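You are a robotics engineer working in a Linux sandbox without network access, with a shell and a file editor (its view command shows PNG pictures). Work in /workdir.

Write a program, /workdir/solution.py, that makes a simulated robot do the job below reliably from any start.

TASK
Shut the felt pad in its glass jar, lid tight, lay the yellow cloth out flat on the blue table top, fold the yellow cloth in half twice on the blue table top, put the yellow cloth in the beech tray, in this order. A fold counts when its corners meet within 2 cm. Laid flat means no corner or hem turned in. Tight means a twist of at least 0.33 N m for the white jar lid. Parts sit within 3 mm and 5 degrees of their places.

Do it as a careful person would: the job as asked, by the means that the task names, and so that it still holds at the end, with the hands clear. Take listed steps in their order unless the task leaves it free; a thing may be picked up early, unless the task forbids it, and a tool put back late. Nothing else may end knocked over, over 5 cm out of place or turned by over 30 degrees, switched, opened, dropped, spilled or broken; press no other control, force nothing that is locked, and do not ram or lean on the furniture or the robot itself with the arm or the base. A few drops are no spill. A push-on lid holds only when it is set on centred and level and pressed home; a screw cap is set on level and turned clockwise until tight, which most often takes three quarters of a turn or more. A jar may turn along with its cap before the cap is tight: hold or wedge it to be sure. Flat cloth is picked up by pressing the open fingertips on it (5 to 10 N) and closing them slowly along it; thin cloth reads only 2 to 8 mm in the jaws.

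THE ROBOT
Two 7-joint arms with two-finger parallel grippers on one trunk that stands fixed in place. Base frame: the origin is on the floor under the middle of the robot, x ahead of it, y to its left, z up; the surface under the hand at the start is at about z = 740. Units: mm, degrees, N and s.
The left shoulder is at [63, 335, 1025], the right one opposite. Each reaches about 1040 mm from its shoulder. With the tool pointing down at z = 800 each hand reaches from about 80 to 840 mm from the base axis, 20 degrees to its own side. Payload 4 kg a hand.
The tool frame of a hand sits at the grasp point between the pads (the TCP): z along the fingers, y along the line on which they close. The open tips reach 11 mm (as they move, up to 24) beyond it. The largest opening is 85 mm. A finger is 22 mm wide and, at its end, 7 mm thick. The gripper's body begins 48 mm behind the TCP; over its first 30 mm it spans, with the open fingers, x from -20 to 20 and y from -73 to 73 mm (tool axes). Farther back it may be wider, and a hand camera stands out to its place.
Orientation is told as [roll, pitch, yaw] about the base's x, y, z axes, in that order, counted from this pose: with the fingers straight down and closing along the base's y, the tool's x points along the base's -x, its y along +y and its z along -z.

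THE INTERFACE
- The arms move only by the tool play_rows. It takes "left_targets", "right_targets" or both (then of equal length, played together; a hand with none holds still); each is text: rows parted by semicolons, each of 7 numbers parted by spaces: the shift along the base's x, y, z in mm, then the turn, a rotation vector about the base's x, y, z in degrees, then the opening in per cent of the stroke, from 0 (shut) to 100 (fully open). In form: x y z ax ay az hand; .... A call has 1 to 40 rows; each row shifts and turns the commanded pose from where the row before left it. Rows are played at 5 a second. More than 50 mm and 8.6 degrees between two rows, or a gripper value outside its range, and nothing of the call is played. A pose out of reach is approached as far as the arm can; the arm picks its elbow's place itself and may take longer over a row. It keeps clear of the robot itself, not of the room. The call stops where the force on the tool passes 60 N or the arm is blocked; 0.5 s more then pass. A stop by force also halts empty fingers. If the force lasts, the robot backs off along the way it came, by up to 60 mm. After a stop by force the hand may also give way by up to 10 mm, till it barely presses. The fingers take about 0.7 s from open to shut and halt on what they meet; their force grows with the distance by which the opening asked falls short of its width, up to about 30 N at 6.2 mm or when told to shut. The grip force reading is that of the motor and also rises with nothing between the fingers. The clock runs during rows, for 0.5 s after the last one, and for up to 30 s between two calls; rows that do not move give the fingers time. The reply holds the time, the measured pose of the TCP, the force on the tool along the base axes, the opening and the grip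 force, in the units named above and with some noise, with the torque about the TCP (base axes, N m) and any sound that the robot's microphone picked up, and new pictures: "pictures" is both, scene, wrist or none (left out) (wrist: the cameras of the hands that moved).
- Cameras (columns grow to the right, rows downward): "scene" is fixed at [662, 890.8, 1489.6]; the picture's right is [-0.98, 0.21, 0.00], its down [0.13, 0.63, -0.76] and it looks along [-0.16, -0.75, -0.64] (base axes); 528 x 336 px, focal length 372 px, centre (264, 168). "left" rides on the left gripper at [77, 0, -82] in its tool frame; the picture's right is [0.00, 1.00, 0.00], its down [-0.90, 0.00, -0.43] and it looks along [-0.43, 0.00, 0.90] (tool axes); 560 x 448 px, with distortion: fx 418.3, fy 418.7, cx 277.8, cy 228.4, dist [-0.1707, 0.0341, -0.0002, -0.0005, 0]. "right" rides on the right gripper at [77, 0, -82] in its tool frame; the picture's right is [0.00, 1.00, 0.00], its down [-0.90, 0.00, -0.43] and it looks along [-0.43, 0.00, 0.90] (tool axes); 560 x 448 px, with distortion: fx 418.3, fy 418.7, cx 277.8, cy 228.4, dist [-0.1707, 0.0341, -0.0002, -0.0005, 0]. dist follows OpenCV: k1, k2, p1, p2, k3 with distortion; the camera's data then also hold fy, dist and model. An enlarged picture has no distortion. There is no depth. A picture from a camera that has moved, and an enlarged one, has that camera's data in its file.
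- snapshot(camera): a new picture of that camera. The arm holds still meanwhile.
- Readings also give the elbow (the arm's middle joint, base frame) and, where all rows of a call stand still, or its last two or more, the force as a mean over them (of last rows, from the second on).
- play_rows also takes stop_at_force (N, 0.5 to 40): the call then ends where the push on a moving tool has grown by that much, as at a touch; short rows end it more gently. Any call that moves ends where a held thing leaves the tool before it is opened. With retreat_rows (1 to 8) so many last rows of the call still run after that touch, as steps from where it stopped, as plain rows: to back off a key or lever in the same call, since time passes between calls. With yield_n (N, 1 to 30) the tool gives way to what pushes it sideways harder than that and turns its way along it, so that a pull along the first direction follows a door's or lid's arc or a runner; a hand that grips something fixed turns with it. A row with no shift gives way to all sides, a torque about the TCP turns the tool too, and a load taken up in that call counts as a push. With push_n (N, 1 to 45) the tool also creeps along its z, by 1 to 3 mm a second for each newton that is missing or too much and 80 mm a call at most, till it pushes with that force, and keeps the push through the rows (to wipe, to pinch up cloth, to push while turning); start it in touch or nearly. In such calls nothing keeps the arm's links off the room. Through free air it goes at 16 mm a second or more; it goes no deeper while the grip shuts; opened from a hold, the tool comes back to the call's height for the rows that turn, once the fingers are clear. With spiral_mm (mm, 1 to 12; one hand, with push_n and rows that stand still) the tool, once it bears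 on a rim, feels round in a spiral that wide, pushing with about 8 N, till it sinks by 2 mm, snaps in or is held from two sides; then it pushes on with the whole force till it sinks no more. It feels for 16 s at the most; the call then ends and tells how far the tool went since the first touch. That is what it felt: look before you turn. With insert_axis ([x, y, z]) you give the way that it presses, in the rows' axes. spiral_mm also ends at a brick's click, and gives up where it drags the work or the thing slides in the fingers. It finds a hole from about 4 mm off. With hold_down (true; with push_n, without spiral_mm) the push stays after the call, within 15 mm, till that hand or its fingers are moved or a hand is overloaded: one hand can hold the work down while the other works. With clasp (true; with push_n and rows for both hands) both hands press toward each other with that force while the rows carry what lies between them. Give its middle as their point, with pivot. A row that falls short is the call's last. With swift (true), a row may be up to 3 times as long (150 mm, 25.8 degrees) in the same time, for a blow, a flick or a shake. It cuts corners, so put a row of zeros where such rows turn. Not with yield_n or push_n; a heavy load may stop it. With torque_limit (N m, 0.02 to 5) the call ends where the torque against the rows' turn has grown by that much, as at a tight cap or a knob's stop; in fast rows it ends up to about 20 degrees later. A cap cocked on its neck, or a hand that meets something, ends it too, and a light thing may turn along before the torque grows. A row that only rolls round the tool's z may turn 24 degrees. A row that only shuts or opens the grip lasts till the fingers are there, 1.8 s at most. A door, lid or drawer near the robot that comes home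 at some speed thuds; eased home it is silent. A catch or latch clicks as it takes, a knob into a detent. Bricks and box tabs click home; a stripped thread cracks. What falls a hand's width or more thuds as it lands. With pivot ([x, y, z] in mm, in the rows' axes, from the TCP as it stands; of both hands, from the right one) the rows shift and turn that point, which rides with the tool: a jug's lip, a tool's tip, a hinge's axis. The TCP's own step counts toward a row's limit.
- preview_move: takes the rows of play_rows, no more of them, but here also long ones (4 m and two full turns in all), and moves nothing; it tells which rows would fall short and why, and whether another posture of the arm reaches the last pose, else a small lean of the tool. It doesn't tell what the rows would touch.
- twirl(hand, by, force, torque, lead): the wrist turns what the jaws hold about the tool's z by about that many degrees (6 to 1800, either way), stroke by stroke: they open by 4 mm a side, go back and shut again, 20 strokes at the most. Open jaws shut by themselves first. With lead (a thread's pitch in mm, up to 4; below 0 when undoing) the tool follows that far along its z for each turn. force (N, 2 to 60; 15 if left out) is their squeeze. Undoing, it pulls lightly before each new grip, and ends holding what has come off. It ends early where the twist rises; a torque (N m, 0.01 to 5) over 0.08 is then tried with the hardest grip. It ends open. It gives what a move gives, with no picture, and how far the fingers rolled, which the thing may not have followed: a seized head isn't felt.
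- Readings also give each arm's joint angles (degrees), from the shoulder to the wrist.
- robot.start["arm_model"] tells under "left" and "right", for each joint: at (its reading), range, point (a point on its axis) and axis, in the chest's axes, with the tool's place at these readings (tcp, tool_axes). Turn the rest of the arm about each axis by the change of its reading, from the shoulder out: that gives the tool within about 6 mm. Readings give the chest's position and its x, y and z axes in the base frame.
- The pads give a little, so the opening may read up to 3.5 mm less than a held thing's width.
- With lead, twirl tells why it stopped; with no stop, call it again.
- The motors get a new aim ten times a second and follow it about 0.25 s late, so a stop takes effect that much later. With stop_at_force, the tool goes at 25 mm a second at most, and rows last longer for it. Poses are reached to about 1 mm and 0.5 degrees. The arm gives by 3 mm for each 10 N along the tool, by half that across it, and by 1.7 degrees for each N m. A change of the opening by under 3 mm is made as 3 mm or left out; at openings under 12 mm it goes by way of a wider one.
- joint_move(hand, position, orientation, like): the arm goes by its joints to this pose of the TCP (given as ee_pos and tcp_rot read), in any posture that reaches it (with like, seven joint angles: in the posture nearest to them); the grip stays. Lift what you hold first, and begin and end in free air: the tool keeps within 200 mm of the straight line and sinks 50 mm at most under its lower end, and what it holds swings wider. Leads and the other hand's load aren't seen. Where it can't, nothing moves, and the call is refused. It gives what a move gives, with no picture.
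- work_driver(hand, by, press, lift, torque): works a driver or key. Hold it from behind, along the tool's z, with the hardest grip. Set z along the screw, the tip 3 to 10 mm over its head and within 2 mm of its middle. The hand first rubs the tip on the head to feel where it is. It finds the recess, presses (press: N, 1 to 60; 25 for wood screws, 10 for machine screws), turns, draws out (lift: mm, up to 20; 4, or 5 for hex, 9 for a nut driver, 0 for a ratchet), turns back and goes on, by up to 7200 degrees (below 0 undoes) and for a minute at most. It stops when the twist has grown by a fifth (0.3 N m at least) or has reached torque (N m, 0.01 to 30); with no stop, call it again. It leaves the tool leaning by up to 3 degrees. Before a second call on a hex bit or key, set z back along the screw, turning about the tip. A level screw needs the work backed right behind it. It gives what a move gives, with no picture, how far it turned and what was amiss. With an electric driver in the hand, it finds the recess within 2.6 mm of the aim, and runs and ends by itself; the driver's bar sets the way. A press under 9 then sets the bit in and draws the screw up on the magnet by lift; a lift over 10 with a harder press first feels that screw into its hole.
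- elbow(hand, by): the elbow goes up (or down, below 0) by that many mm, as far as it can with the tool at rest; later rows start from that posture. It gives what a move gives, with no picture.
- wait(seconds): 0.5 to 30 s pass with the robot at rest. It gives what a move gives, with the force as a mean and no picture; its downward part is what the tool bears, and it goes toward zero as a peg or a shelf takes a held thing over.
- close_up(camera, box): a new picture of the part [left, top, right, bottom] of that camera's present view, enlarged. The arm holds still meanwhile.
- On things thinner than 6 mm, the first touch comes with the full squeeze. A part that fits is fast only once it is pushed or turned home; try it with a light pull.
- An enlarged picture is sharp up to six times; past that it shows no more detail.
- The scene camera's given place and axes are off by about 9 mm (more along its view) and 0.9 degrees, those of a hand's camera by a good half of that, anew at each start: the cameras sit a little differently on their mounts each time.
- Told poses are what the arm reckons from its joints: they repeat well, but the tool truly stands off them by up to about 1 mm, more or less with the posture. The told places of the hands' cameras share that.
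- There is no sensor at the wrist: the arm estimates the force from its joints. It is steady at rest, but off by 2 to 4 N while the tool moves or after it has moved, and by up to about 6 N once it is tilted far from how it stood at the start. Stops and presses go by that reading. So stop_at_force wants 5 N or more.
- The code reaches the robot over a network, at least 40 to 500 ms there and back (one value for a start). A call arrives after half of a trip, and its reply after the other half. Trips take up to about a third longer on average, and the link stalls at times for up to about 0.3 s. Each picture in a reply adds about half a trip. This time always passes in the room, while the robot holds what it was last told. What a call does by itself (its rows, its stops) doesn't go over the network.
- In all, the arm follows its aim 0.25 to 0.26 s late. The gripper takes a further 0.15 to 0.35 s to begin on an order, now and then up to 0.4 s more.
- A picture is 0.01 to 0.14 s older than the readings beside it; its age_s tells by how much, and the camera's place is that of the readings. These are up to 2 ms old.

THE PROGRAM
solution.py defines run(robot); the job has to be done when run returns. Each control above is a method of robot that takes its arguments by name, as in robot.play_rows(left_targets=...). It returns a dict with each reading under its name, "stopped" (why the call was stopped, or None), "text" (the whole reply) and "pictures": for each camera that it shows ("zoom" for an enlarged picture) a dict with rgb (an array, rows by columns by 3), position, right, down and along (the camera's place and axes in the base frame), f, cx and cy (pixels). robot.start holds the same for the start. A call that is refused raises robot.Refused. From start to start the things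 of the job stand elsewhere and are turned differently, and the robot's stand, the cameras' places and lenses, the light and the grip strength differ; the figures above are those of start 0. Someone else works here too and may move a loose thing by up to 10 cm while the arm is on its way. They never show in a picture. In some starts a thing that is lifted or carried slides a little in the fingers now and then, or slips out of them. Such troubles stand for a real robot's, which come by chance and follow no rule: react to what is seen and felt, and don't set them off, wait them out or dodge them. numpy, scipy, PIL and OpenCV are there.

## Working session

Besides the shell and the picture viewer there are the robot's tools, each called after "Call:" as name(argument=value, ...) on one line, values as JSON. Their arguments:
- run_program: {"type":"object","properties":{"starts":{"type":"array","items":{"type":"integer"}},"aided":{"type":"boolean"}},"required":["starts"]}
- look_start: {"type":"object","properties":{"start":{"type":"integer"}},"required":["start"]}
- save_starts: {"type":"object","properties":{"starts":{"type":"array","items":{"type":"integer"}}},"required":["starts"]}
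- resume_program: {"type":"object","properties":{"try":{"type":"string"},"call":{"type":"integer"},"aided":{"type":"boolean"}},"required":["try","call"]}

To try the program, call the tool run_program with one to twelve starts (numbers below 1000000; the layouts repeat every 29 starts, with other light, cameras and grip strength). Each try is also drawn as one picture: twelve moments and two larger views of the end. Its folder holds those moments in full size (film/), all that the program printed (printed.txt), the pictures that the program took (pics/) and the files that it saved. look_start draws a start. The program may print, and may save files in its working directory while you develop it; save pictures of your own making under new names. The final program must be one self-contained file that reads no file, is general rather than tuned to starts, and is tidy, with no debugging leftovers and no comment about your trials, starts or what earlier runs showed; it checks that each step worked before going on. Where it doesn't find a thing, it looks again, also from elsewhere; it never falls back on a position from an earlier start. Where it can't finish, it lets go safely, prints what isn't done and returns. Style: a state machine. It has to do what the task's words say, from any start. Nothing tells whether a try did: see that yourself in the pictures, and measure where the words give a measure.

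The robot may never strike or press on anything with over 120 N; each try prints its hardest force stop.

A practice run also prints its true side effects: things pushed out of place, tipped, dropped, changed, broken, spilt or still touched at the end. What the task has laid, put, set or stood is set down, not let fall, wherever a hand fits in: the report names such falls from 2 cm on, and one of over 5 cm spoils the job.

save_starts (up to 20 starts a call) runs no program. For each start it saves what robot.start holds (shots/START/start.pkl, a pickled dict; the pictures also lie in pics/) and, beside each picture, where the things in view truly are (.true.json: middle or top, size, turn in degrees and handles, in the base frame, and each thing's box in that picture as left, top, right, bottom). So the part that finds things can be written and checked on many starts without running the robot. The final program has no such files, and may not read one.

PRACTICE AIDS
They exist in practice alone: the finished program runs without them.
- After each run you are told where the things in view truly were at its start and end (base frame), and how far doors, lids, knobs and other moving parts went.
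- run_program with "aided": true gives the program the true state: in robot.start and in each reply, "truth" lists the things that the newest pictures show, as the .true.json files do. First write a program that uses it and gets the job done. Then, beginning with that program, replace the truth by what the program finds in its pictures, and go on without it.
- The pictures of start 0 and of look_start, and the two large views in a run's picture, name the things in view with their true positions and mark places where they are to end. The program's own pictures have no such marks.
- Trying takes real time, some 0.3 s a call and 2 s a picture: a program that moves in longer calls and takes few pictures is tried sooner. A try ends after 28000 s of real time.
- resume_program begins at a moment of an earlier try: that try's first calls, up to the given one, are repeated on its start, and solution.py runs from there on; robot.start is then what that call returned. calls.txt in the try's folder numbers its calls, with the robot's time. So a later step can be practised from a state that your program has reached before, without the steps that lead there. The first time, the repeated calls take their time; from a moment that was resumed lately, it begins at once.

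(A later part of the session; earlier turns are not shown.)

```bash
cd /workdir && wc -l src/*.py && cat src/a_base.py
```

```text
   383 src/a_base.py
   141 src/b_view.py
   113 src/c_shape.py
   249 src/d_plan.py
   134 src/dev.py
   167 src/e_cell.py
   105 src/exp1.py
    98 src/exp2.py
    32 src/exp3.py
     6 src/exp4.py
    32 src/explib.py
    55 src/explib4.py
   276 src/f_jar.py
   268 src/g_cloth.py
   136 src/h_job.py
  2195 total
"""Shut the pad in its jar, lay the cloth flat, fold it twice and put it in the tray."""
import heapq
import itertools
from dataclasses import dataclass, field, replace
from functools import cached_property, lru_cache

import cv2
import numpy as np
from scipy import ndimage
from scipy.optimize import least_squares
from scipy.spatial.distance import cdist
from scipy.spatial.transform import Rotation

SIDES = ("left", "right")
OTHER = {"left": "right", "right": "left"}
SHOULDER = {"left": np.array([63.0, 335.0, 1025.0]), "right": np.array([63.0, -335.0, 1025.0])}
UPPER_ARM, FOREARM, WRIST = 420.8, 314.3, 309.5
STROKE = 85.0
TOP = 740.0
TRAVEL = TOP + 150.0
CAMERA = np.array([77.0, 0.0, -82.0])
UP = np.array([0.0, 0.0, 1.0])
DOWN = [0.0, 0.0, -1.0]
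BLUE_TINTS = np.array([-0.28, -0.38])
TRAY_RIM, TRAY_FLOOR, TRAY_HALF = TOP + 35.0, TOP + 6.0, np.array([130.0, 125.0])
TOP_HALF = np.array([500.0, 232.0])
CLOTH = np.array([376.0, 347.0])

# Balls (x, y, z, radius) in the tool frame that enclose a hand and its camera.
HAND = np.array([[0, 0, 8, 16], [0, 45, -55, 28], [0, -45, -55, 28], [0, 0, -125, 42], [-38, 0, -105, 24],
                 [80, 0, -100, 24], [55, 22, -155, 30], [55, -22, -155, 30], [0, 0, -220, 46],
                 [0, 0, -WRIST, 52]], float)
RADII = np.concatenate([HAND[:, 3], np.full(8, 50.0)])
STAND = np.array([165.0, 470.0, 900.0])  # the front, the ends and the top of the plate that the arms stand on


class Trouble(Exception):
    """A step did not work; the state machine decides how to go on."""


# ---------------------------------------------------------------- geometry

def norm(v):
    return float(np.linalg.norm(v))


def unit(v):
    return np.asarray(v, float) / max(norm(v), 1e-9)


def wrap(angle):
    return (angle + 180.0) % 360.0 - 180.0


def bearing(v):
    return float(np.degrees(np.arctan2(v[1], v[0])))


def ray(angle):
    return np.array([np.cos(np.radians(angle)), np.sin(np.radians(angle))])


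def left_of(v):
    return np.array([-v[1], v[0]])


def turned(v, angle):
    c, s = ray(angle)
    return c * np.asarray(v) + s * left_of(v)


def at(xy, z):
    return np.array([xy[0], xy[1], z], float)


def tip_length(gap):
    """How far the fingertips stand beyond the TCP at this opening."""
    return float(np.interp(gap, [0, 25, 40, 58, 72, 85], [24, 23.4, 22, 19, 15.5, 11]))


def leaning(lean):
    return cv2.Rodrigues(np.radians([lean[1], -lean[0], 0.0]))[0]


@lru_cache(maxsize=50000)
def tool_axes(heading, *lean):
    c, s = ray(heading)
    return leaning(lean) @ np.array([[c, s, 0.0], [s, -c, 0.0], [0.0, 0.0, -1.0]])


@dataclass
class Pose:
    """TCP place, bearing of the camera side, the way (degrees) that the fingers lean from straight down,
    and how much the pose is disliked where there is a choice."""
    p: np.ndarray
    heading: float
    lean: np.ndarray = (0.0, 0.0)
    cost: float = 0.0

    def __post_init__(self):
        self.p, self.lean = np.array(self.p, float), np.array(self.lean, float)

    @property
    def axes(self):
        return tool_axes(float(self.heading), *self.lean.tolist())

    @staticmethod
    def of(p, axes):
        z = axes[:, 2]
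        lean = np.degrees(np.arctan2(norm(z[:2]), -z[2])) * unit(z[:2])
        return Pose(p, bearing((leaning(lean).T @ axes)[:, 0]), lean)

    def shifted(self, d):
        return replace(self, p=self.p + d)

    def raised(self, dz):
        return self.shifted(UP * dz)

    def carrying(self, local):
        """The pose that puts this point of the tool, and not the TCP, at the place."""
        return self.shifted(-self.axes @ local)


def read_pose(reply, side):
    turn = Rotation.from_euler("xyz", reply[side + "_tcp_rot"], degrees=True).as_matrix()
    return Pose.of(reply[side + "_ee_pos"], turn @ np.diag([-1.0, 1.0, -1.0]))


def azimuth(side, p):
    return bearing(np.asarray(p)[:2] - SHOULDER[side][:2])


def turn_about(a, b, axis):
    return np.degrees(np.arctan2((np.cross(a, b) * axis).sum(-1), (a * b).sum(-1)))


def units(vectors):
    return vectors / np.maximum(np.linalg.norm(vectors, axis=-1, keepdims=True), 1e-9)


def postures(side, poses):
    """For each pose, with the elbow up: whether the arm reaches it, its joint angles, and balls that enclose it."""
    p, axes = np.array([pose.p for pose in poses]), np.array([pose.axes for pose in poses])
    span = p - WRIST * axes[:, :, 2] - SHOULDER[side]
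    d = np.linalg.norm(span, axis=1, keepdims=True)
    along = np.clip((UPPER_ARM ** 2 - FOREARM ** 2 + d * d) / (2 * d), 0.0, UPPER_ARM)
    upper = span / d * along + units(UP - span * span[:, 2:] / d ** 2) * np.sqrt(UPPER_ARM ** 2 - along ** 2)
    fore = units(span - upper)
    hinge = units(np.cross(UP, span))
    bend = units(np.cross(fore, axes[:, :, 2]))
    bend[(bend * hinge).sum(1) < -0.3] *= -1.0
    mirror = 1.0 if side == "left" else -1.0
    joints = np.column_stack([
        -mirror * np.degrees(np.arctan2(span[:, 1], span[:, 0])), turn_about(UP, upper, hinge), np.zeros(len(p)),
        turn_about(upper, fore, hinge), mirror * turn_about(hinge, bend, fore), turn_about(fore, axes[:, :, 2], bend),
        mirror * turn_about(-bend, axes[:, :, 1], axes[:, :, 2])])
    reached = (d[:, 0] > 255.0) & (d[:, 0] < 722.0) & (np.abs(joints[:, [0, 5, 6]]) < [125.0, 110.0, 160.0]).all(1)
    links = [SHOULDER[side] + upper * part for part in (0.4, 0.6, 0.8, 1.0)]
    links += [SHOULDER[side] + upper + (span - upper) * part for part in (0.2, 0.4, 0.6, 0.8)]
    centres = np.concatenate([p[:, None] + np.einsum("nij,kj->nki", axes, HAND[:, :3]), np.stack(links, 1)], 1)
    return reached, joints, centres


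def arm_gaps(left, right, tips=True):
    """The gap between the two arms, for each pairing of their sets of balls; with or without the fingertips."""
    apart = cdist(left.reshape(-1, 3), right.reshape(-1, 3)).reshape(len(left), len(RADII), len(right), len(RADII))
    skip = 0 if tips else 1
    return (apart - RADII[:, None, None] - RADII)[:, skip:, :, skip:].min(axis=(1, 3))


@dataclass
class Patch:
    """A level rectangle with the axes u and v."""
    centre: np.ndarray
    u: np.ndarray
    half: np.ndarray

    @property
    def v(self):
        return left_of(self.u)

    def point(self, u, v):
        return self.centre + u * self.u + v * self.v

    @property
    def corners(self):
        return np.array([self.point(*self.half * signs) for signs in ((-1, -1), (1, -1), (1, 1), (-1, 1))])

    def local(self, xy):
        return (np.asarray(xy, float)[..., :2] - self.centre) @ np.array([self.u, self.v]).T

    def margin(self, xy):
        """How far inside of the edges the outermost of these points lies."""
        return float((self.half - np.abs(self.local(xy))).min())

    def grid(self, step, border=0.0):
        """Places all over it, in columns along u and rows along v."""
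        u, v = np.meshgrid(*(np.arange(-size, size + 1e-6, step) for size in self.half + border))
        return self.centre + u[..., None] * self.u + v[..., None] * self.v

    @staticmethod
    def around(points):
        """The smallest one round the points, with u along its longer side."""
        centre, size, angle = cv2.minAreaRect(np.asarray(points, np.float32))
        return Patch(np.array(centre), ray(angle + 90.0 * (size[0] < size[1])), np.array([max(size), min(size)]) / 2)


@dataclass
class Table(Patch):
    """The blue top: u runs along it to the right, v away from the robot, where a wall stands behind it.
    What the hands have to keep off is given as upright cylinders: x, y, top, radius."""
    things: np.ndarray = field(default_factory=lambda: np.zeros((0, 4)))

    @staticmethod
    def around(points):
        top = Patch.around(points)
        return Table(top.centre, top.u if top.v @ top.centre > 0 else -top.u, top.half)

    def room(self, centres, radii):
        """For each set of balls, its distance from the nearest of the things."""
        if not len(self.things):
            return np.full(len(centres), np.inf)
        beside = cdist(centres.reshape(-1, 3)[:, :2], self.things[:, :2]).reshape(*centres.shape[:2], -1) - self.things[:, 3]
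        above = centres[:, :, 2:] - self.things[:, 2]
        return (np.hypot(np.maximum(beside, 0.0), np.maximum(above, 0.0)) - radii[:, None]).min(axis=(1, 2))

    def possible(self, side, poses, gap=0.0):
        """Those of the poses that the arm reaches without touching anything, the cheapest first, and the balls for each."""
        if not poses:
            return [], []
        reached, _, balls = postures(side, poses)
        off_wall = (self.local(balls)[:, :, 1] + RADII).max(1) < self.half[1] + 6.0
        off_top = (balls[:, 1:, 2] - RADII[1:]).min(1) > TOP + 2.0
        off_stand = ((np.dstack([balls[:, :, 0], np.abs(balls[:, :, 1]), balls[:, :, 2]]) - STAND).max(2) > RADII).all(1)
        kept = np.flatnonzero(reached & off_wall & off_top & off_stand)
        if not len(kept):
            return [], []
        fingers = np.array([[0.0, k * (gap / 2 + out), tip_length(gap) - back] for k in (-1, 1) for out, back in ((2, 9), (10, 36))])
        centres = np.array([poses[i].p + fingers @ poses[i].axes.T for i in kept])
        room = self.room(np.concatenate([centres, balls[kept, 1:len(HAND)]], 1),
                         np.concatenate([[10.0, 15.0, 10.0, 15.0], HAND[1:, 3]]))
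        found = [(replace(poses[i], cost=poses[i].cost + max(0.0, 20.0 - free)), i) for i, free in zip(kept, room) if free > 1.0]
        found.sort(key=lambda item: item[0].cost)
        return [pose for pose, _ in found], balls[[i for _, i in found]]

    def rest(self, side):
        """Where an arm waits, out to its own side."""
        out = 1.0 if side == "left" else -1.0
        way = out * (25.0 + 1.3 * max(0.0, out * bearing(self.v)))
        return Pose(at(SHOULDER[side][:2] + 390.0 * ray(way), 1060.0), way)

    def first(self, side, poses, gap=0.0):
        """The cheapest possible one of the poses, with the other arm at rest; or None."""
        poses, balls = self.possible(side, list(poses), gap)
        resting = postures(OTHER[side], [self.rest(OTHER[side])])[2]
        return next((pose for pose, arm in zip(poses, balls) if arm_gaps(arm[None], resting)[0, 0] > 30.0), None)

    def clear(self, pose):
        """The pose taken up and back to where the hand can travel and turn."""
        back = max(0.0, self.local(pose.p)[1] - self.half[1] + 150.0)
        return pose.shifted(at(-back * self.v, max(0.0, TRAVEL - pose.p[2])))

    def choose(self, offers, gap=0.0, apart=12.0):
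        """Of the poses on offer for one or both hands, the cheapest possible that keep the arms apart; or None."""
        if len(offers) == 1:
            found = {side: self.first(side, poses, gap) for side, poses in offers.items()}
            return found if all(found.values()) else None
        found = {side: self.possible(side, poses, gap) for side, poses in offers.items()}
        if not all(poses for poses, _ in found.values()):
            return None
        (left, left_balls), (right, right_balls) = ((found[side][0][:24], found[side][1][:24]) for side in SIDES)
        gaps = arm_gaps(left_balls, right_balls)
        cost = np.add.outer([pose.cost for pose in left], [pose.cost for pose in right])
        cost = cost + 0.6 * np.clip(apart + 15.0 - gaps, 0.0, None) + 1e6 * (gaps < apart)
        i, j = np.unravel_index(cost.argmin(), cost.shape)
        return None if cost[i, j] >= 1e6 else {"left": left[i], "right": right[j]}


# ---------------------------------------------------------------- motion

@dataclass
class Step:
    """A straight stretch of a hand's way. No pose: stand still. No gap: keep the grip."""
    pose: Pose = None
    gap: float = None
    speed: float = 230.0
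    rows: int = 1
    ramp: bool = False


class Arms:
    """Plays ways of one or both hands as rows, and keeps the newest readings."""

    def __init__(self, robot):
        self.robot = robot
        self.reply = robot.start
        self.asked = {side: STROKE for side in SIDES}

    def pose(self, side):
        return read_pose(self.reply, side)

    def gap(self, side):
        return self.reply[side + "_finger_gap"]

    def force(self, side):
        return np.array(self.reply[side + "_contact_force"], float)

    def call(self, control, **arguments):
        try:
            reply = getattr(self.robot, control)(**arguments)
        except self.robot.Refused as refusal:
            raise Trouble(f"{control} was refused: {refusal}")
        if "left_ee_pos" in reply:
            self.reply = reply
        return reply

    def play(self, ways, pictures="none", **options):
        """Plays lists of steps, side by side; returns why the robot stopped early, or None."""
        now = {side: self.pose(side) for side in ways}
        spin = {side: self._spin(side) for side in ways}
        rows = {side: [] for side in ways}
        for steps in itertools.zip_longest(*ways.values(), fillvalue=Step()):
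            plans = {}
            for side, step in zip(ways, steps):
                goal = step.pose or now[side]
                goal_spin = wrap(goal.heading - azimuth(side, goal.p)) if step.pose else spin[side]
                swing = wrap(azimuth(side, goal.p) - azimuth(side, now[side].p)) + goal_spin - spin[side]
                turn = np.hypot(swing, norm(goal.lean - now[side].lean))
                count = max(step.rows, norm(goal.p - now[side].p) / (step.speed / 5), turn / 7.6)
                plans[side] = (step, goal, swing, int(np.ceil(count - 1e-6)))
                spin[side] = goal_spin
            count = max(plan[3] for plan in plans.values())
            for side, (step, goal, swing, _) in plans.items():
                rows[side] += self._rows(side, now[side], goal, swing, step, count)
                now[side] = goal
        total = len(next(iter(rows.values())))
        for first in range(0, total, 40):
            texts = {side + "_targets": "; ".join(" ".join(f"{x:.3f}" for x in row) for row in rows[side][first:first + 40])
                     for side in ways}
            reply = self.call("play_rows", pictures=pictures if first + 40 >= total else "none", **texts, **options)
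            if reply["stopped"]:
                return reply["stopped"]
        return None

    def _spin(self, side):
        """The hand's heading from its arm's azimuth, counted on the side that the last joint stands on."""
        pose = self.pose(side)
        joint = self.reply[side + "_joint angles"][6] * (-1.0 if side == "left" else 1.0)
        return joint + wrap(pose.heading - azimuth(side, pose.p) - joint)

    def _rows(self, side, start, goal, swing, step, count):
        before, after = self.asked[side], self.asked[side] if step.gap is None else step.gap
        self.asked[side] = after
        rows, axes = [], start.axes
        for part in np.arange(1, count + 1) / count:
            tool = Pose(goal.p, start.heading + swing * part, start.lean + (goal.lean - start.lean) * part).axes
            gap = before + (after - before) * part if step.ramp else after
            rows.append([*(goal.p - start.p) / count, *Rotation.from_matrix(tool @ axes.T).as_rotvec(degrees=True),
                         np.clip(100.0 * gap / STROKE, 0.0, 100.0)])
            axes = tool
        return rows

    def go(self, ways, tolerance=6.0, **options):
        """Plays the ways through free air and makes sure that the hands got to their ends."""
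        stopped = self.play(ways, **options)
        goals = {side: [step for step in way if step.pose][-1:] for side, way in ways.items()}
        goals = {side: way for side, way in goals.items() if way}
        if not stopped and self._miss(goals) > tolerance:
            stopped = self.play(goals, **options)
        if stopped or self._miss(goals) > tolerance:
            raise Trouble(stopped or "a hand fell short of its aim")

    def _miss(self, goals):
        misses = [max(norm(way[0].pose.p - self.pose(side).p),
                      np.degrees(Rotation.from_matrix(way[0].pose.axes @ self.pose(side).axes.T).magnitude()))
                  for side, way in goals.items()]
        return max(misses, default=0.0)

    def swing(self, side, pose):
        """Goes to a pose in free air by the joints, ending with the elbow up."""
        angles = Rotation.from_matrix(pose.axes @ np.diag([-1.0, 1.0, -1.0])).as_euler("xyz", degrees=True)
        self.call("joint_move", hand=side, position=pose.p.round(1).tolist(), orientation=angles.round(2).tolist(),
                  like=postures(side, [pose])[1][0].round(1).tolist())
```

```bash
cd /workdir && cat src/d_plan.py src/g_cloth.py
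```

```text
# ---------------------------------------------------------------- planning a lay

PINCH = 50.0  # the opening with which the fingers are set on the cloth
GATHER = 18.0  # how far the hand follows the outer finger in, so that the inner one stands still
HEM = 57.0  # the cloth between its edge and the inner finger
LEANS = [(a, b) for a in range(-72, 73, 12) for b in range(-60, 61, 12) if np.hypot(a, b) < 74]


@dataclass
class Pinch(Pose):
    """Open fingertips on the cloth: the way that they gather it, how far the hand follows, the place where they
    end up holding it, and that point of the tool."""
    closing: np.ndarray = None
    gather: float = 0.0
    point: np.ndarray = None
    tip: np.ndarray = None


def pinch_offers(corner, outline, sense, fussy):
    """Ways to pinch the cloth at a corner, with the camera to one side (sense 1 or -1) of the closing line.
    The hand leans only across that line, so that both fingertips touch."""
    slides = sorted(itertools.product(range(0, 61, 6), range(0, 31, 6)), key=norm)
    gather = GATHER * (corner.outer > -PINCH / 2)
    offers = []
    for angle in corner.angle + np.array([0.0] if corner.exact else [0.0, 15.0, -15.0, 30.0, -30.0, 45.0, -45.0, 67.0, -67.0, 90.0]):
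        c, s = ray(angle)
        closing = c * corner.inward + s * corner.along
        first = corner.point + corner.along * (corner.inset + abs(s) * PINCH / 2) + corner.inward * (corner.outer + abs(c) * PINCH / 2)
        spots = (first + a * corner.along + b * corner.inward for a, b in slides)
        spot = next((p for p in spots if corner.exact or min(outline.depth(p + k * closing * PINCH / 2) for k in (-1, 1)) > 2.0), None)
        if spot is None:
            continue
        heading = bearing(closing) + 90.0 * sense
        for tilt in np.arange(-48.0, 49.0, 8.0):
            edge = -11.0 * np.sign(tilt)
            cost = 0.5 * abs(tilt) + fussy * abs(angle - corner.angle) + 0.5 * norm(spot - first)
            pinch = Pinch(at(spot, TOP + 1.0), heading, ray(heading) * tilt, cost, closing, gather, spot + closing * gather,
                          np.array([edge, 0.0, tip_length(0.0)]))
            offers.append(pinch.carrying([edge, 0.0, tip_length(PINCH)]))
    return offers


def pinches(table, corners, outline, fussy):
    """All the sets of pinches, by hand, with which one or two corners can be taken."""
    offers = [{sense: pinch_offers(corner, outline, sense, fussy) for sense in (1, -1)} for corner in corners]
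    found = (table.choose({side: offer[sense] for side, offer, sense in zip(sides, offers, senses)}, PINCH)
             for sides in itertools.permutations(SIDES, len(corners))
             for senses in itertools.product((1, -1), repeat=len(corners)))
    return [holds for holds in found if holds]


def cost_of(poses):
    return sum(pose.cost for pose in poses.values())


@dataclass
class Lane:
    """Where cloth is laid: the hands start above `start` and go along `way`; its trailing edge ends at `edge`."""
    start: np.ndarray
    edge: np.ndarray
    way: np.ndarray
    over_edge: bool
    cost: float


@dataclass
class Lay:
    """What is to be done with the cloth: it is `length` long, `head` of it in the fingers or ahead of them, and `width`
    wide, and is to lie on the `floor` within `area`; the hands may first pull it taut, `span` apart at the most."""
    area: Patch
    length: float
    width: float
    head: float = HEM
    span: float = 0.0
    floor: float = TOP
    fussy: float = 1.0
    opening: float = PINCH

    @property
    def tail(self):
        return self.length - self.head

    def lanes(self, table):
        area = self.area
        for angle in np.arange(0.0, 360.0, 22.5):
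            way = turned(area.u, angle)
            over_edge = bool(self.floor == TOP and way @ table.v > 0.99)
            for drag in (0.0,) if over_edge or self.floor > TOP else (90.0, 50.0, 20.0):
                length = self.length + drag
                slack = area.half - (np.abs(ray(angle)) * length + np.abs(ray(angle + 90.0)) * self.width) / 2
                if slack.min() < 0.0:
                    continue
                for u, v in itertools.product(*(np.linspace(-s, s, 1 + 2 * int(np.ceil(s / 70))) for s in slack)):
                    edge = area.point(u, v) - way * (length / 2 - drag)
                    back = table.local(edge)[1] + table.half[1] + 22.0 if over_edge else drag or 115.0
                    cost = (0.0 if over_edge else 50.0 - 0.3 * drag) + 8.0 * (np.abs([u, v]) >= slack).sum()
                    yield Lane(edge - way * back, edge, way, over_edge, cost + 0.01 * np.hypot(u, v))


@dataclass
class Carry:
    """Cloth in one or both hands. The line between them is to be turned by `turn`, and made `spread` times as long."""
    table: Table
    holds: dict
    turn: float
    spread: float = 1.0

    @property
    def middle(self):
        return np.mean([hold.point for hold in self.holds.values()], axis=0)

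    @property
    def span(self):
        return 2.0 * norm(next(iter(self.holds.values())).point - self.middle)

    def points(self, middle, part=1.0):
        return {side: middle + turned(hold.point - self.middle, self.turn * part) * self.spread
                for side, hold in self.holds.items()}

    def poses(self, points, z, part=1.0, opening=0.0):
        """Poses that hold the cloth at these points. With an opening, they are to let go there: the fingertips'
        lowest corner is at z, and either finger has that much room."""
        offers, touching = {}, opening > 0.0
        for side, hold in self.holds.items():
            heading = hold.heading + self.turn * part
            first = hold.lean @ ray(hold.heading)
            offers[side] = []
            for a, b in LEANS:
                cost = 0.5 * abs(a) + 0.2 * abs(a - first) + (1.5 if touching else 0.7) * abs(b)
                pose = Pose(at(points[side], z), heading, turned(np.array([a, b], float), heading), cost)
                rise = 11.0 * abs(pose.axes[2, 0]) + hold.tip[0] * pose.axes[2, 0] + 8.0 * abs(pose.axes[2, 1])
                offers[side].append(pose.carrying(hold.tip - pose.axes[2] * rise * touching))
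        return self.table.choose(offers, 2.0 * opening)

    def route(self, marks):
        """Poses for each of the marks, or None if one is out of reach or a wrist would have to unwind on the way."""
        found = []
        for mark in marks:
            poses = self.poses(*mark)
            if not poses or found and any(abs(spin(side, poses[side]) - spin(side, found[-1][side])) > 150.0
                                          for side in poses):
                return None
            found.append(poses)
        return found

    def lift(self, hub, lay):
        """Up from the top and round, till the cloth hangs free over the hub."""
        height = lay.tail + 70.0
        parts = np.linspace(0.0, 1.0, 2 + int(abs(self.turn) / 30.0 + 1.0))
        return self.route((self.points(self.middle + (hub - self.middle) * part, part),
                           lay.floor + 60.0 + (height - 60.0) * min(1.0, 1.6 * part), part) for part in parts)

    def run(self, lane, lay):
        """From hanging free, down along the lane to the floor. The cloth's end brushes the floor first, or its edge."""
        if lane.over_edge:
            hang = min(200.0, lay.tail - 50.0)
            marks = [(lane.start, hang), (lane.start + lane.way * 0.85 * hang, 40.0)]
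        else:
            marks = [(lane.start, lay.tail + 12.0), (lane.start + lane.way * 60.0, lay.tail - 18.0)]
        if lay.floor > TOP:
            marks.append((lane.edge + lane.way * 30.0, lay.tail - 30.0))
        marks = [(lane.start, lay.tail + 70.0), *marks, (lane.edge + lane.way * (lay.tail - 20.0), 34.0)]
        landing = (self.points(lane.edge + lane.way * lay.tail), lay.floor + 5.0, 1.0, lay.opening)
        return self.route([(self.points(xy), lay.floor + z) for xy, z in marks] + [landing])


def spin(side, pose):
    return wrap(pose.heading - azimuth(side, pose.p))


def strain(side, xy):
    """Roughly how many degrees the hand has to lean to get there."""
    return max(0.0, norm(xy - SHOULDER[side][:2]) - 660.0) / 5.0


@dataclass
class Plan:
    lay: Lay
    carry: Carry
    lane: Lane
    hub: np.ndarray
    lift: list
    run: list
    cost: float


def plan_lay(table, zone, outline, corners, lay, after=None):
    """The cheapest way to take the cloth by the corners and lay it, or None. `after` tells what a lane costs later on.
    A held hem comes out flat only if it lands the same side up as it lay, which is what sets the turn."""
    spots = zone.grid(30.0, -110.0).reshape(-1, 2)
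    lanes, queue, lifts, count = list(lay.lanes(table)), [], {}, itertools.count()
    for holds in pinches(table, corners, outline, lay.fussy):
        points = [hold.point for hold in holds.values()]
        body = corners[0].inward if len(points) == 1 else left_of(unit(points[1] - points[0]))
        bodies = [body * np.sign(body @ (outline.middle - points[0]))] if next(iter(holds.values())).gather else [body, -body]
        hub = min(spots, key=lambda xy: max(norm(xy - SHOULDER[side][:2]) for side in holds) + 0.3 * norm(xy - zone.centre))
        for lane, body in itertools.product(lanes, bodies):
            carry = Carry(table, holds, wrap(bearing(-lane.way) - bearing(body)))
            wide = replace(carry, spread=max(1.0, lay.span / max(carry.span, 1.0)))
            strains = [strain(side, xy) for middle in (lane.start, lane.edge + lane.way * lay.tail)
                       for side, xy in wide.points(middle).items()]
            if max(strains) < 75.0 and (len(points) == 1 or abs(carry.turn) < 140.0):
                cost = cost_of(holds) + lane.cost + 0.5 * sum(strains) + abs(carry.turn) / 9.0
                queue.append((cost, next(count), Plan(lay, carry, lane, hub, None, None, cost), wide))
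    heapq.heapify(queue)
    for _ in range(400):
        if not queue or sum(bool(item[2].run) for item in queue) > 14:
            break
        cost, _, plan, wide = heapq.heappop(queue)
        if plan.run:
            return plan
        key = (id(plan.carry.holds), round(plan.carry.turn))
        if key not in lifts:
            lifts[key] = wide.poses(wide.points(plan.hub), lay.floor + lay.tail + 70.0) and plan.carry.lift(plan.hub, lay)
        plan.lift = lifts[key]
        plan.run = plan.lift and wide.run(plan.lane, lay)
        if plan.run and all(abs(spin(side, pose) - spin(side, plan.lift[-1][side])) < 150.0 for side, pose in plan.run[0].items()):
            plan.cost += 0.5 * cost_of(plan.run[-1]) + (after(plan.lane) if after else 0.0)
            heapq.heappush(queue, (plan.cost, next(count), plan, wide))
    return min((plan for _, _, plan, _ in queue if plan.run), key=lambda plan: plan.cost, default=None)


def middle_line(corners, k):
    """The two ends of the line that halves the k-th side of a rectangle and the opposite one, to be pinched astride."""
    ends = [(corners[i] + corners[(i + 1) % 4]) / 2 for i in (k, (k + 2) % 4)]
    along = unit(ends[1] - ends[0])
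    return [Corner(end, along * sense, left_of(along), inset=11.0, outer=-PINCH / 2, exact=True) for end, sense in zip(ends, (1, -1))]


def plan_fold(table, zone, outline, sides, look_ahead):
    """The cheapest fold that halves one of these sides of the cloth, or None."""
    corners, plans = outline.corners(), []
    lengths = sides_of(corners)
    for k in sides:
        length, width = lengths[[k, k - 2]].mean() / 2, lengths[[k - 1, k - 3]].mean()
        costs = {}

        def next_pinch(lane):
            key = tuple(np.round(np.concatenate([lane.edge / 30.0, lane.way * 10.0])))
            if key not in costs:
                strip = Patch(lane.edge + lane.way * length / 2, left_of(lane.way), np.array([width, length]) / 2).corners
                costs[key] = min(map(cost_of, pinches(table, middle_line(strip, 0), Outline(strip), 3.0)), default=500.0)
            return costs[key]

        lay = Lay(zone, length, width, head=PINCH / 2)
        plans.append(plan_lay(table, zone, outline, middle_line(corners, k), lay, next_pinch if look_ahead else None))
    return min(filter(None, plans), key=lambda plan: plan.cost, default=None)


# ---------------------------------------------------------------- the cloth

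SCOOP = -15.0


def is_flat(outline):
    """Whether the outline is that of the whole cloth, with no corner or hem turned in."""
    corners = outline.corners()
    sides = sides_of(corners)
    return bool(outline.whole and outline.share > 0.98 and np.abs(sides - np.tile(CLOTH, 2) - 3.0).max() < 11.0
                and min(outline.depth(xy) for xy in corners) > -6.0)


def fold_miss(outline, long, short):
    """Roughly by how much the corners of a folded cloth miss each other, told by how much larger its outline is than
    `long` by `short`, where `short` is the halved side."""
    sides = sides_of(outline.corners())
    return min(max(np.hypot(2.0 * max(0.0, sides[k + 1] - short), max(0.0, sides[[k, k - 2]].max() - long)),
                   np.hypot(2.0 * max(0.0, sides[k - 1] - short), 0.0), long - sides[[k, k - 2]].min(),
                   short - sides[[k + 1, k - 1]].min()) for k in (0, 1))


def edge_corner(outline, index, sense, chord):
    along = unit(outline.way(index, sense) + chord)
    return Corner(outline.points[index], along, sense * left_of(along))


def tip_corner(outline, index):
    inward = turned(outline.way(index, 1), outline.angle(index) / 2)
    return Corner(outline.points[index], turned(inward, 45.0), turned(inward, -45.0), 45.0)


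def spreading_choices(outline, table, trail):
    """Pairs of places to take a crumpled cloth by, with their worth and whether the cloth is slack between them.
    Best are the two ends of a whole edge, next a square corner and a point far along its edge, last any two tips.
    What trailed in the last lay hung free, so its corners are true ones, and single."""
    points, count = outline.points, len(outline.points)
    tips = [i for i in outline.tips() if table.margin(points[i]) > 0.0]
    square = {i: np.exp(-((outline.angle(i) - 90.0) / 22.0) ** 2) for i in tips}
    fresh = {i: np.clip(1.0 - ((points[i] - points) @ trail).max() / 220.0, 0.0, 1.0) if trail is not None else 0.0 for i in tips}
    for i, j in itertools.permutations(tips, 2):
        chord, arc = points[j] - points[i], outline.stretch(i, 1, 0.0, 2.0 * ((j - i) % count))
        bow = np.abs((arc - points[i]) @ left_of(unit(chord))).max()
        if CLOTH[1] - 55.0 < norm(chord) < CLOTH[0] + 14.0 and bow < 45.0:
            worth = 2.4 + square[i] + square[j] + 0.7 * (fresh[i] + fresh[j]) - np.abs(CLOTH - 5.0 - norm(chord)).min() / 60.0 - bow / 50.0
            yield worth, [edge_corner(outline, i, 1, unit(chord)), edge_corner(outline, j, -1, -unit(chord))], False
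    for i, sense in itertools.product(tips, (1, -1)):
        end = (i + sense * int(outline.straight(i, sense) / 2)) % count
        length = norm(points[end] - points[i])
        flap = np.radians(np.clip(2.0 * outline.angle(end) - 180.0, 1.0, 90.0))
        length = min(length, CLOTH[1]) - 15.0 - max(0.0, min((CLOTH.mean() - length) * np.cos(flap), HEM / np.tan(flap)))
        if length > 150.0 and outline.share < 0.8:
            far = (i + sense * int(length / 2)) % count
            chord = unit(points[far] - points[i])
            yield (square[i] * (0.8 + 1.5 * length / CLOTH[0] + fresh[i]),
                   [edge_corner(outline, i, sense, chord), edge_corner(outline, far, -sense, -chord)], False)
    for i, j in itertools.combinations(tips, 2):
        apart = norm(points[i] - points[j])
        if 175.0 < apart < 400.0:
            worth = 0.3 + 0.3 * (square[i] + square[j]) + 0.4 * (square[i] * fresh[i] + square[j] * fresh[j])
            yield worth, [tip_corner(outline, i), tip_corner(outline, j)], True


class ClothWork:
    """Pinches the cloth up, lets it hang, and lays it down again: flat, folded, or in the tray."""

    def __init__(self, cell):
        self.cell, self.arms = cell, cell.arms
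        self.chance = np.random.default_rng(1)
        self.trail = None
        self.shares = []
        self.size = self.crease = None
        self.expected = None

    def zone(self):
        """The free part of the top, between the jar at its left end and the tray."""
        cell, top = self.cell, self.cell.top
        left = max([-top.half[0] + 30.0] + [top.local(xy)[0] + 68.0 for disc, xy in cell.places.items() if disc is SHUT_JAR])
        right = top.local(cell.tray.corners)[:, 0].min() - 12.0
        left = min(left, right - 425.0)
        return Patch(top.point((left + right) / 2, 0.0), top.u, np.array([(right - left) / 2, top.half[1] - 18.0]))

    def look(self):
        cell = self.cell
        near = next(xy for xy in (self.expected, cell.outline and cell.outline.middle, self.zone().centre) if xy is not None)
        self.expected = None
        return cell.look_at_cloth(near)

    def press(self, holds):
        """Sets the open fingertips on the cloth and presses them down."""
        arms = self.arms
        self.cell.travel({side: hold.raised(70.0) for side, hold in holds.items()}, PINCH)
        arms.go({side: [Step(hold.raised(12.0), speed=150.0)] for side, hold in holds.items()}, tolerance=12.0)
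        free = {side: arms.force(side)[2] for side in holds}
        for rows in (9, 4, 4):
            arms.play({side: [Step(rows=rows)] for side in holds}, push_n=8.0, insert_axis=DOWN)
            if all(arms.force(side)[2] > min(6.5, free[side] + 5.5) for side in holds):
                break

    def pinch(self, plan):
        """Presses the open fingertips on the cloth and closes them along it."""
        arms, holds = self.arms, plan.carry.holds
        self.press(holds)
        grown = tip_length(14.0) - tip_length(PINCH)
        arms.play({side: [Step(arms.pose(side).shifted(at(hold.closing * hold.gather, 0.0) - grown * hold.axes[:, 2]), 14.0, rows=6, ramp=True),
                          Step(gap=0.0, rows=2)] for side, hold in holds.items()}, push_n=8.0, insert_axis=DOWN)
        if not self.holds_all(holds):
            self.release({side: -hold.closing for side, hold in holds.items()})
            raise Trouble("the fingers caught no cloth")

    def holds_all(self, holds):
        return all(self.arms.gap(side) > 1.2 for side in holds)

    def follow(self, route, speed, pictures="none"):
        """Goes along a route with the cloth; a hand that loses it on the way goes on all the same."""
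        ways = {side: [Step(poses[side], speed=speed) for poses in route] for side in route[0]}
        if pictures != "none":
            ways = {side: way + [Step(rows=3)] for side, way in ways.items()}
        for _ in range(3):
            stopped = self.arms.play(ways, pictures=pictures)
            if not stopped:
                return
            if "left the tool" not in stopped:
                break
            side = next(iter(ways))
            gaps = [norm(step.pose.p - self.arms.pose(side).p) for step in ways[side] if step.pose]
            ways = {side: way[int(np.argmin(gaps)):] for side, way in ways.items()}
        raise Trouble(stopped)

    def release(self, outward, opening=PINCH):
        """Opens the fingers on the top with the inner one still, so that the outer one strokes the hem out."""
        arms = self.arms
        arms.play({side: [Step(rows=4)] for side in outward}, push_n=4.0, insert_axis=DOWN)
        shrunk = tip_length(0.0) - tip_length(opening)
        arms.play({side: [Step(arms.pose(side).shifted(at(way * opening / 2, 0.0) + shrunk * arms.pose(side).axes[:, 2]),
                               opening, rows=6, ramp=True), Step(rows=2)] for side, way in outward.items()},
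                  push_n=4.0, insert_axis=DOWN)
        arms.play({side: [Step(arms.pose(side).raised(90.0), speed=150.0)] for side in outward})

    def stretch(self, plan):
        """Moves the hands apart till the cloth is taut between them; returns the way down for that span."""
        carry, lay, arms = plan.carry, plan.lay, self.arms
        height = lay.floor + lay.tail + 70.0
        wide = replace(carry, spread=lay.span / carry.span)
        out = np.diff([carry.points(plan.hub)["left"], wide.points(plan.hub)["left"]], axis=0)[0]
        leans = wide.poses(wide.points(plan.hub), height)
        self.follow([{side: leans[side].shifted(at(out * k, 0.0)) for side, k in zip(SIDES, (-1, 1))}], 200.0)
        arms.play({side: [Step(leans[side], speed=20.0)] for side in SIDES}, stop_at_force=5.0)
        tips = [arms.pose(side).p + arms.pose(side).axes @ carry.holds[side].tip for side in SIDES]
        carry.spread = (norm(tips[0] - tips[1]) - 4.0) / carry.span
        runs = (carry.run(replace(plan.lane, start=plan.lane.start + shift, edge=plan.lane.edge + shift), lay)
                for shift in np.outer([0.0, 1.0, -1.0], unit(out) * (lay.span - carry.span * carry.spread) / 2))
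        run = next(filter(None, runs), None)
        if run is None:
            raise Trouble("the cloth can't be laid at this span")
        return run

    def lay_down(self, plan):
        """Takes the cloth up and lays it out along the plan's lane."""
        carry, lane = plan.carry, plan.lane
        self.pinch(plan)
        self.follow(plan.lift, 220.0)
        run = self.stretch(plan) if plan.lay.span > carry.span > 0.0 else plan.run
        self.follow(run[:1], 180.0)
        self.arms.call("wait", seconds=0.8)
        self.follow(run[1:-1], 160.0)
        self.follow(run[-1:], 60.0)
        self.release({side: -turned(hold.closing, carry.turn) if hold.gather else lane.way for side, hold in carry.holds.items()},
                     plan.lay.opening)
        self.trail, self.expected = lane.way, lane.edge + lane.way * plan.lay.length / 2

    def pull(self, outline):
        """Presses on the corners that trailed in the last lay and draws the cloth along the top, which unrolls
        a hem that is turned under at the other end. Tells whether there were such corners, and room."""
        cell, arms, table = self.cell, self.arms, self.cell.table()
        corners = outline.corners()
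        ends = max((side_corners(corners, k) for k in range(4)), key=lambda ends: ends[0].inward @ self.trail)
        self.trail = None
        if min(outline.depth(end.point) for end in ends) < -6.0 or np.abs(CLOTH - norm(ends[0].point - ends[1].point)).min() > 14.0:
            return False
        for distance, holds in itertools.product((100.0, 85.0, 70.0, 55.0), sorted(pinches(table, ends, outline, 0.2), key=cost_of)):
            shift = -ends[0].inward * distance
            goals = table.choose({side: [hold.shifted(at(shift, 0.0))] for side, hold in holds.items()}, PINCH)
            points = np.array([end.point + shift for end in ends])
            if goals and cell.top.margin(points) > -6.0 and abs(self.zone().local(points)[:, 0]).max() < self.zone().half[0] + 10.0:
                self.press(holds)
                arms.play({side: [Step(arms.pose(side).shifted(at(shift, 0.0)), speed=50.0)] for side in holds},
                          push_n=7.0, insert_axis=DOWN)
                arms.play({side: [Step(arms.pose(side).raised(90.0), speed=150.0)] for side in holds})
                self.expected = outline.middle + shift
                return True
        return False

    def spread_out(self, outline):
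        """One round of opening the cloth up. After rounds that gained nothing, it is shaken up by one tip."""
        table, zone, plans = self.cell.table(), self.zone(), []
        self.shares.append(outline.share)
        stuck = len(self.shares) > 3 and max(self.shares[-3:]) < min(self.shares[-4] + 0.04, 0.8)
        choices = [(worth + self.chance.uniform(0.0, 0.3), corners, slack)
                   for worth, corners, slack in spreading_choices(outline, table, self.trail)]
        for worth, corners, slack in sorted([] if stuck else choices, key=lambda choice: -choice[0])[:14]:
            if plans and (len(plans) > 2 or worth < max(plan[0] for plan in plans)):
                break
            apart = norm(corners[0].point - corners[1].point)
            whole = apart > CLOTH[1] - 28.0 and not slack
            length = CLOTH.sum() - min(CLOTH, key=lambda side: abs(side - apart)) if whole else CLOTH[0]
            for span in (370.0, 290.0) if slack else (0.0,):
                lay = Lay(zone, length, min(max(apart, span) + 70.0 * (not whole), 390.0), span=span, fussy=0.3 if slack else 1.0)
                plan = plan_lay(table, zone, outline, corners, lay)
                if plan:
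                    plans.append((worth - plan.cost / 130.0, plan))
                    break
        if not plans:
            self.shares.clear()
            return self.drag(outline, self.chance.permutation(outline.tips()))
        self.lay_down(max(plans, key=lambda plan: plan[0])[1])

    def drag(self, outline, tips):
        """Lifts the cloth with one hand by the first of these tips that can be had, and lays it along the front."""
        table, zone = self.cell.table(), self.zone()
        front = Patch(zone.point(0.0, -50.0), zone.u, zone.half - [0.0, 50.0])
        for index in tips:
            corners = [tip_corner(outline, index)]
            plan = table.margin(corners[0].point) > -25.0 and plan_lay(table, zone, outline, corners, Lay(front, CLOTH[0], 200.0, fussy=0.2))
            if plan:
                return self.lay_down(plan)
        raise Trouble("no part of the cloth can be pinched")

    def shove(self, outline):
        """Takes the tip of the heap that lies nearest to the small things over to the heap's far side."""
        cell = self.cell
        things = np.array(list(cell.places.values()))
        table, zone = cell.table(), self.zone()
        back = Patch(zone.point(zone.half[0] - 120.0, 60.0), zone.u, np.array([120.0, zone.half[1] - 60.0]))
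        for index in sorted(outline.tips(), key=lambda i: cdist(outline.points[i:i + 1], things).min()):
            corners = [tip_corner(outline, index)]
            plan = plan_lay(table, zone, outline, corners, Lay(back, 200.0, 150.0, fussy=0.2))
            if plan:
                return self.lay_down(plan)
        raise Trouble("the cloth can't be got out of the way")

    def fold(self, outline, sides, look_ahead, bias):
        """Lifts the cloth by both ends of its middle line, so that the halves hang evenly, and lays it down so.
        The lower half takes the longer way round the fingers, so it is given `bias` more. Tells whether there was a way."""
        plan = plan_fold(self.cell.table(), self.zone(), outline, sides, look_ahead)
        if plan is None:
            return False
        upper = at(turned(-plan.lane.way, -plan.carry.turn), 0.0)
        plan.carry.holds = {side: hold.shifted(upper * bias) for side, hold in plan.carry.holds.items()}
        self.lay_down(plan)
        self.size, self.crease, self.trail = (plan.lay.width, plan.lay.length), plan.lane.way, None
        return True

    def stow(self, outline):
        """Takes the folded cloth by the middle of its last crease and lays it in the tray."""
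        cell, corners = self.cell, outline.corners()
        lengths = sides_of(corners)
        k = min(range(4), key=lambda k: side_corners(corners, k)[0].inward @ self.crease)
        ends = side_corners(corners, k)
        middle = replace(ends[0], point=(ends[0].point + ends[1].point) / 2, inset=0.0, outer=SCOOP, exact=True)
        inside = replace(cell.tray, half=np.full(2, TRAY_HALF.min() - 12.0))
        plan = plan_lay(cell.table(), self.zone(), outline, [middle],
                        Lay(inside, lengths[k - 1], lengths[k], head=PINCH + SCOOP, floor=TRAY_FLOOR, opening=34.0))
        if plan is None:
            raise Trouble("the folded cloth can't be taken to the tray")
        self.lay_down(plan)
```

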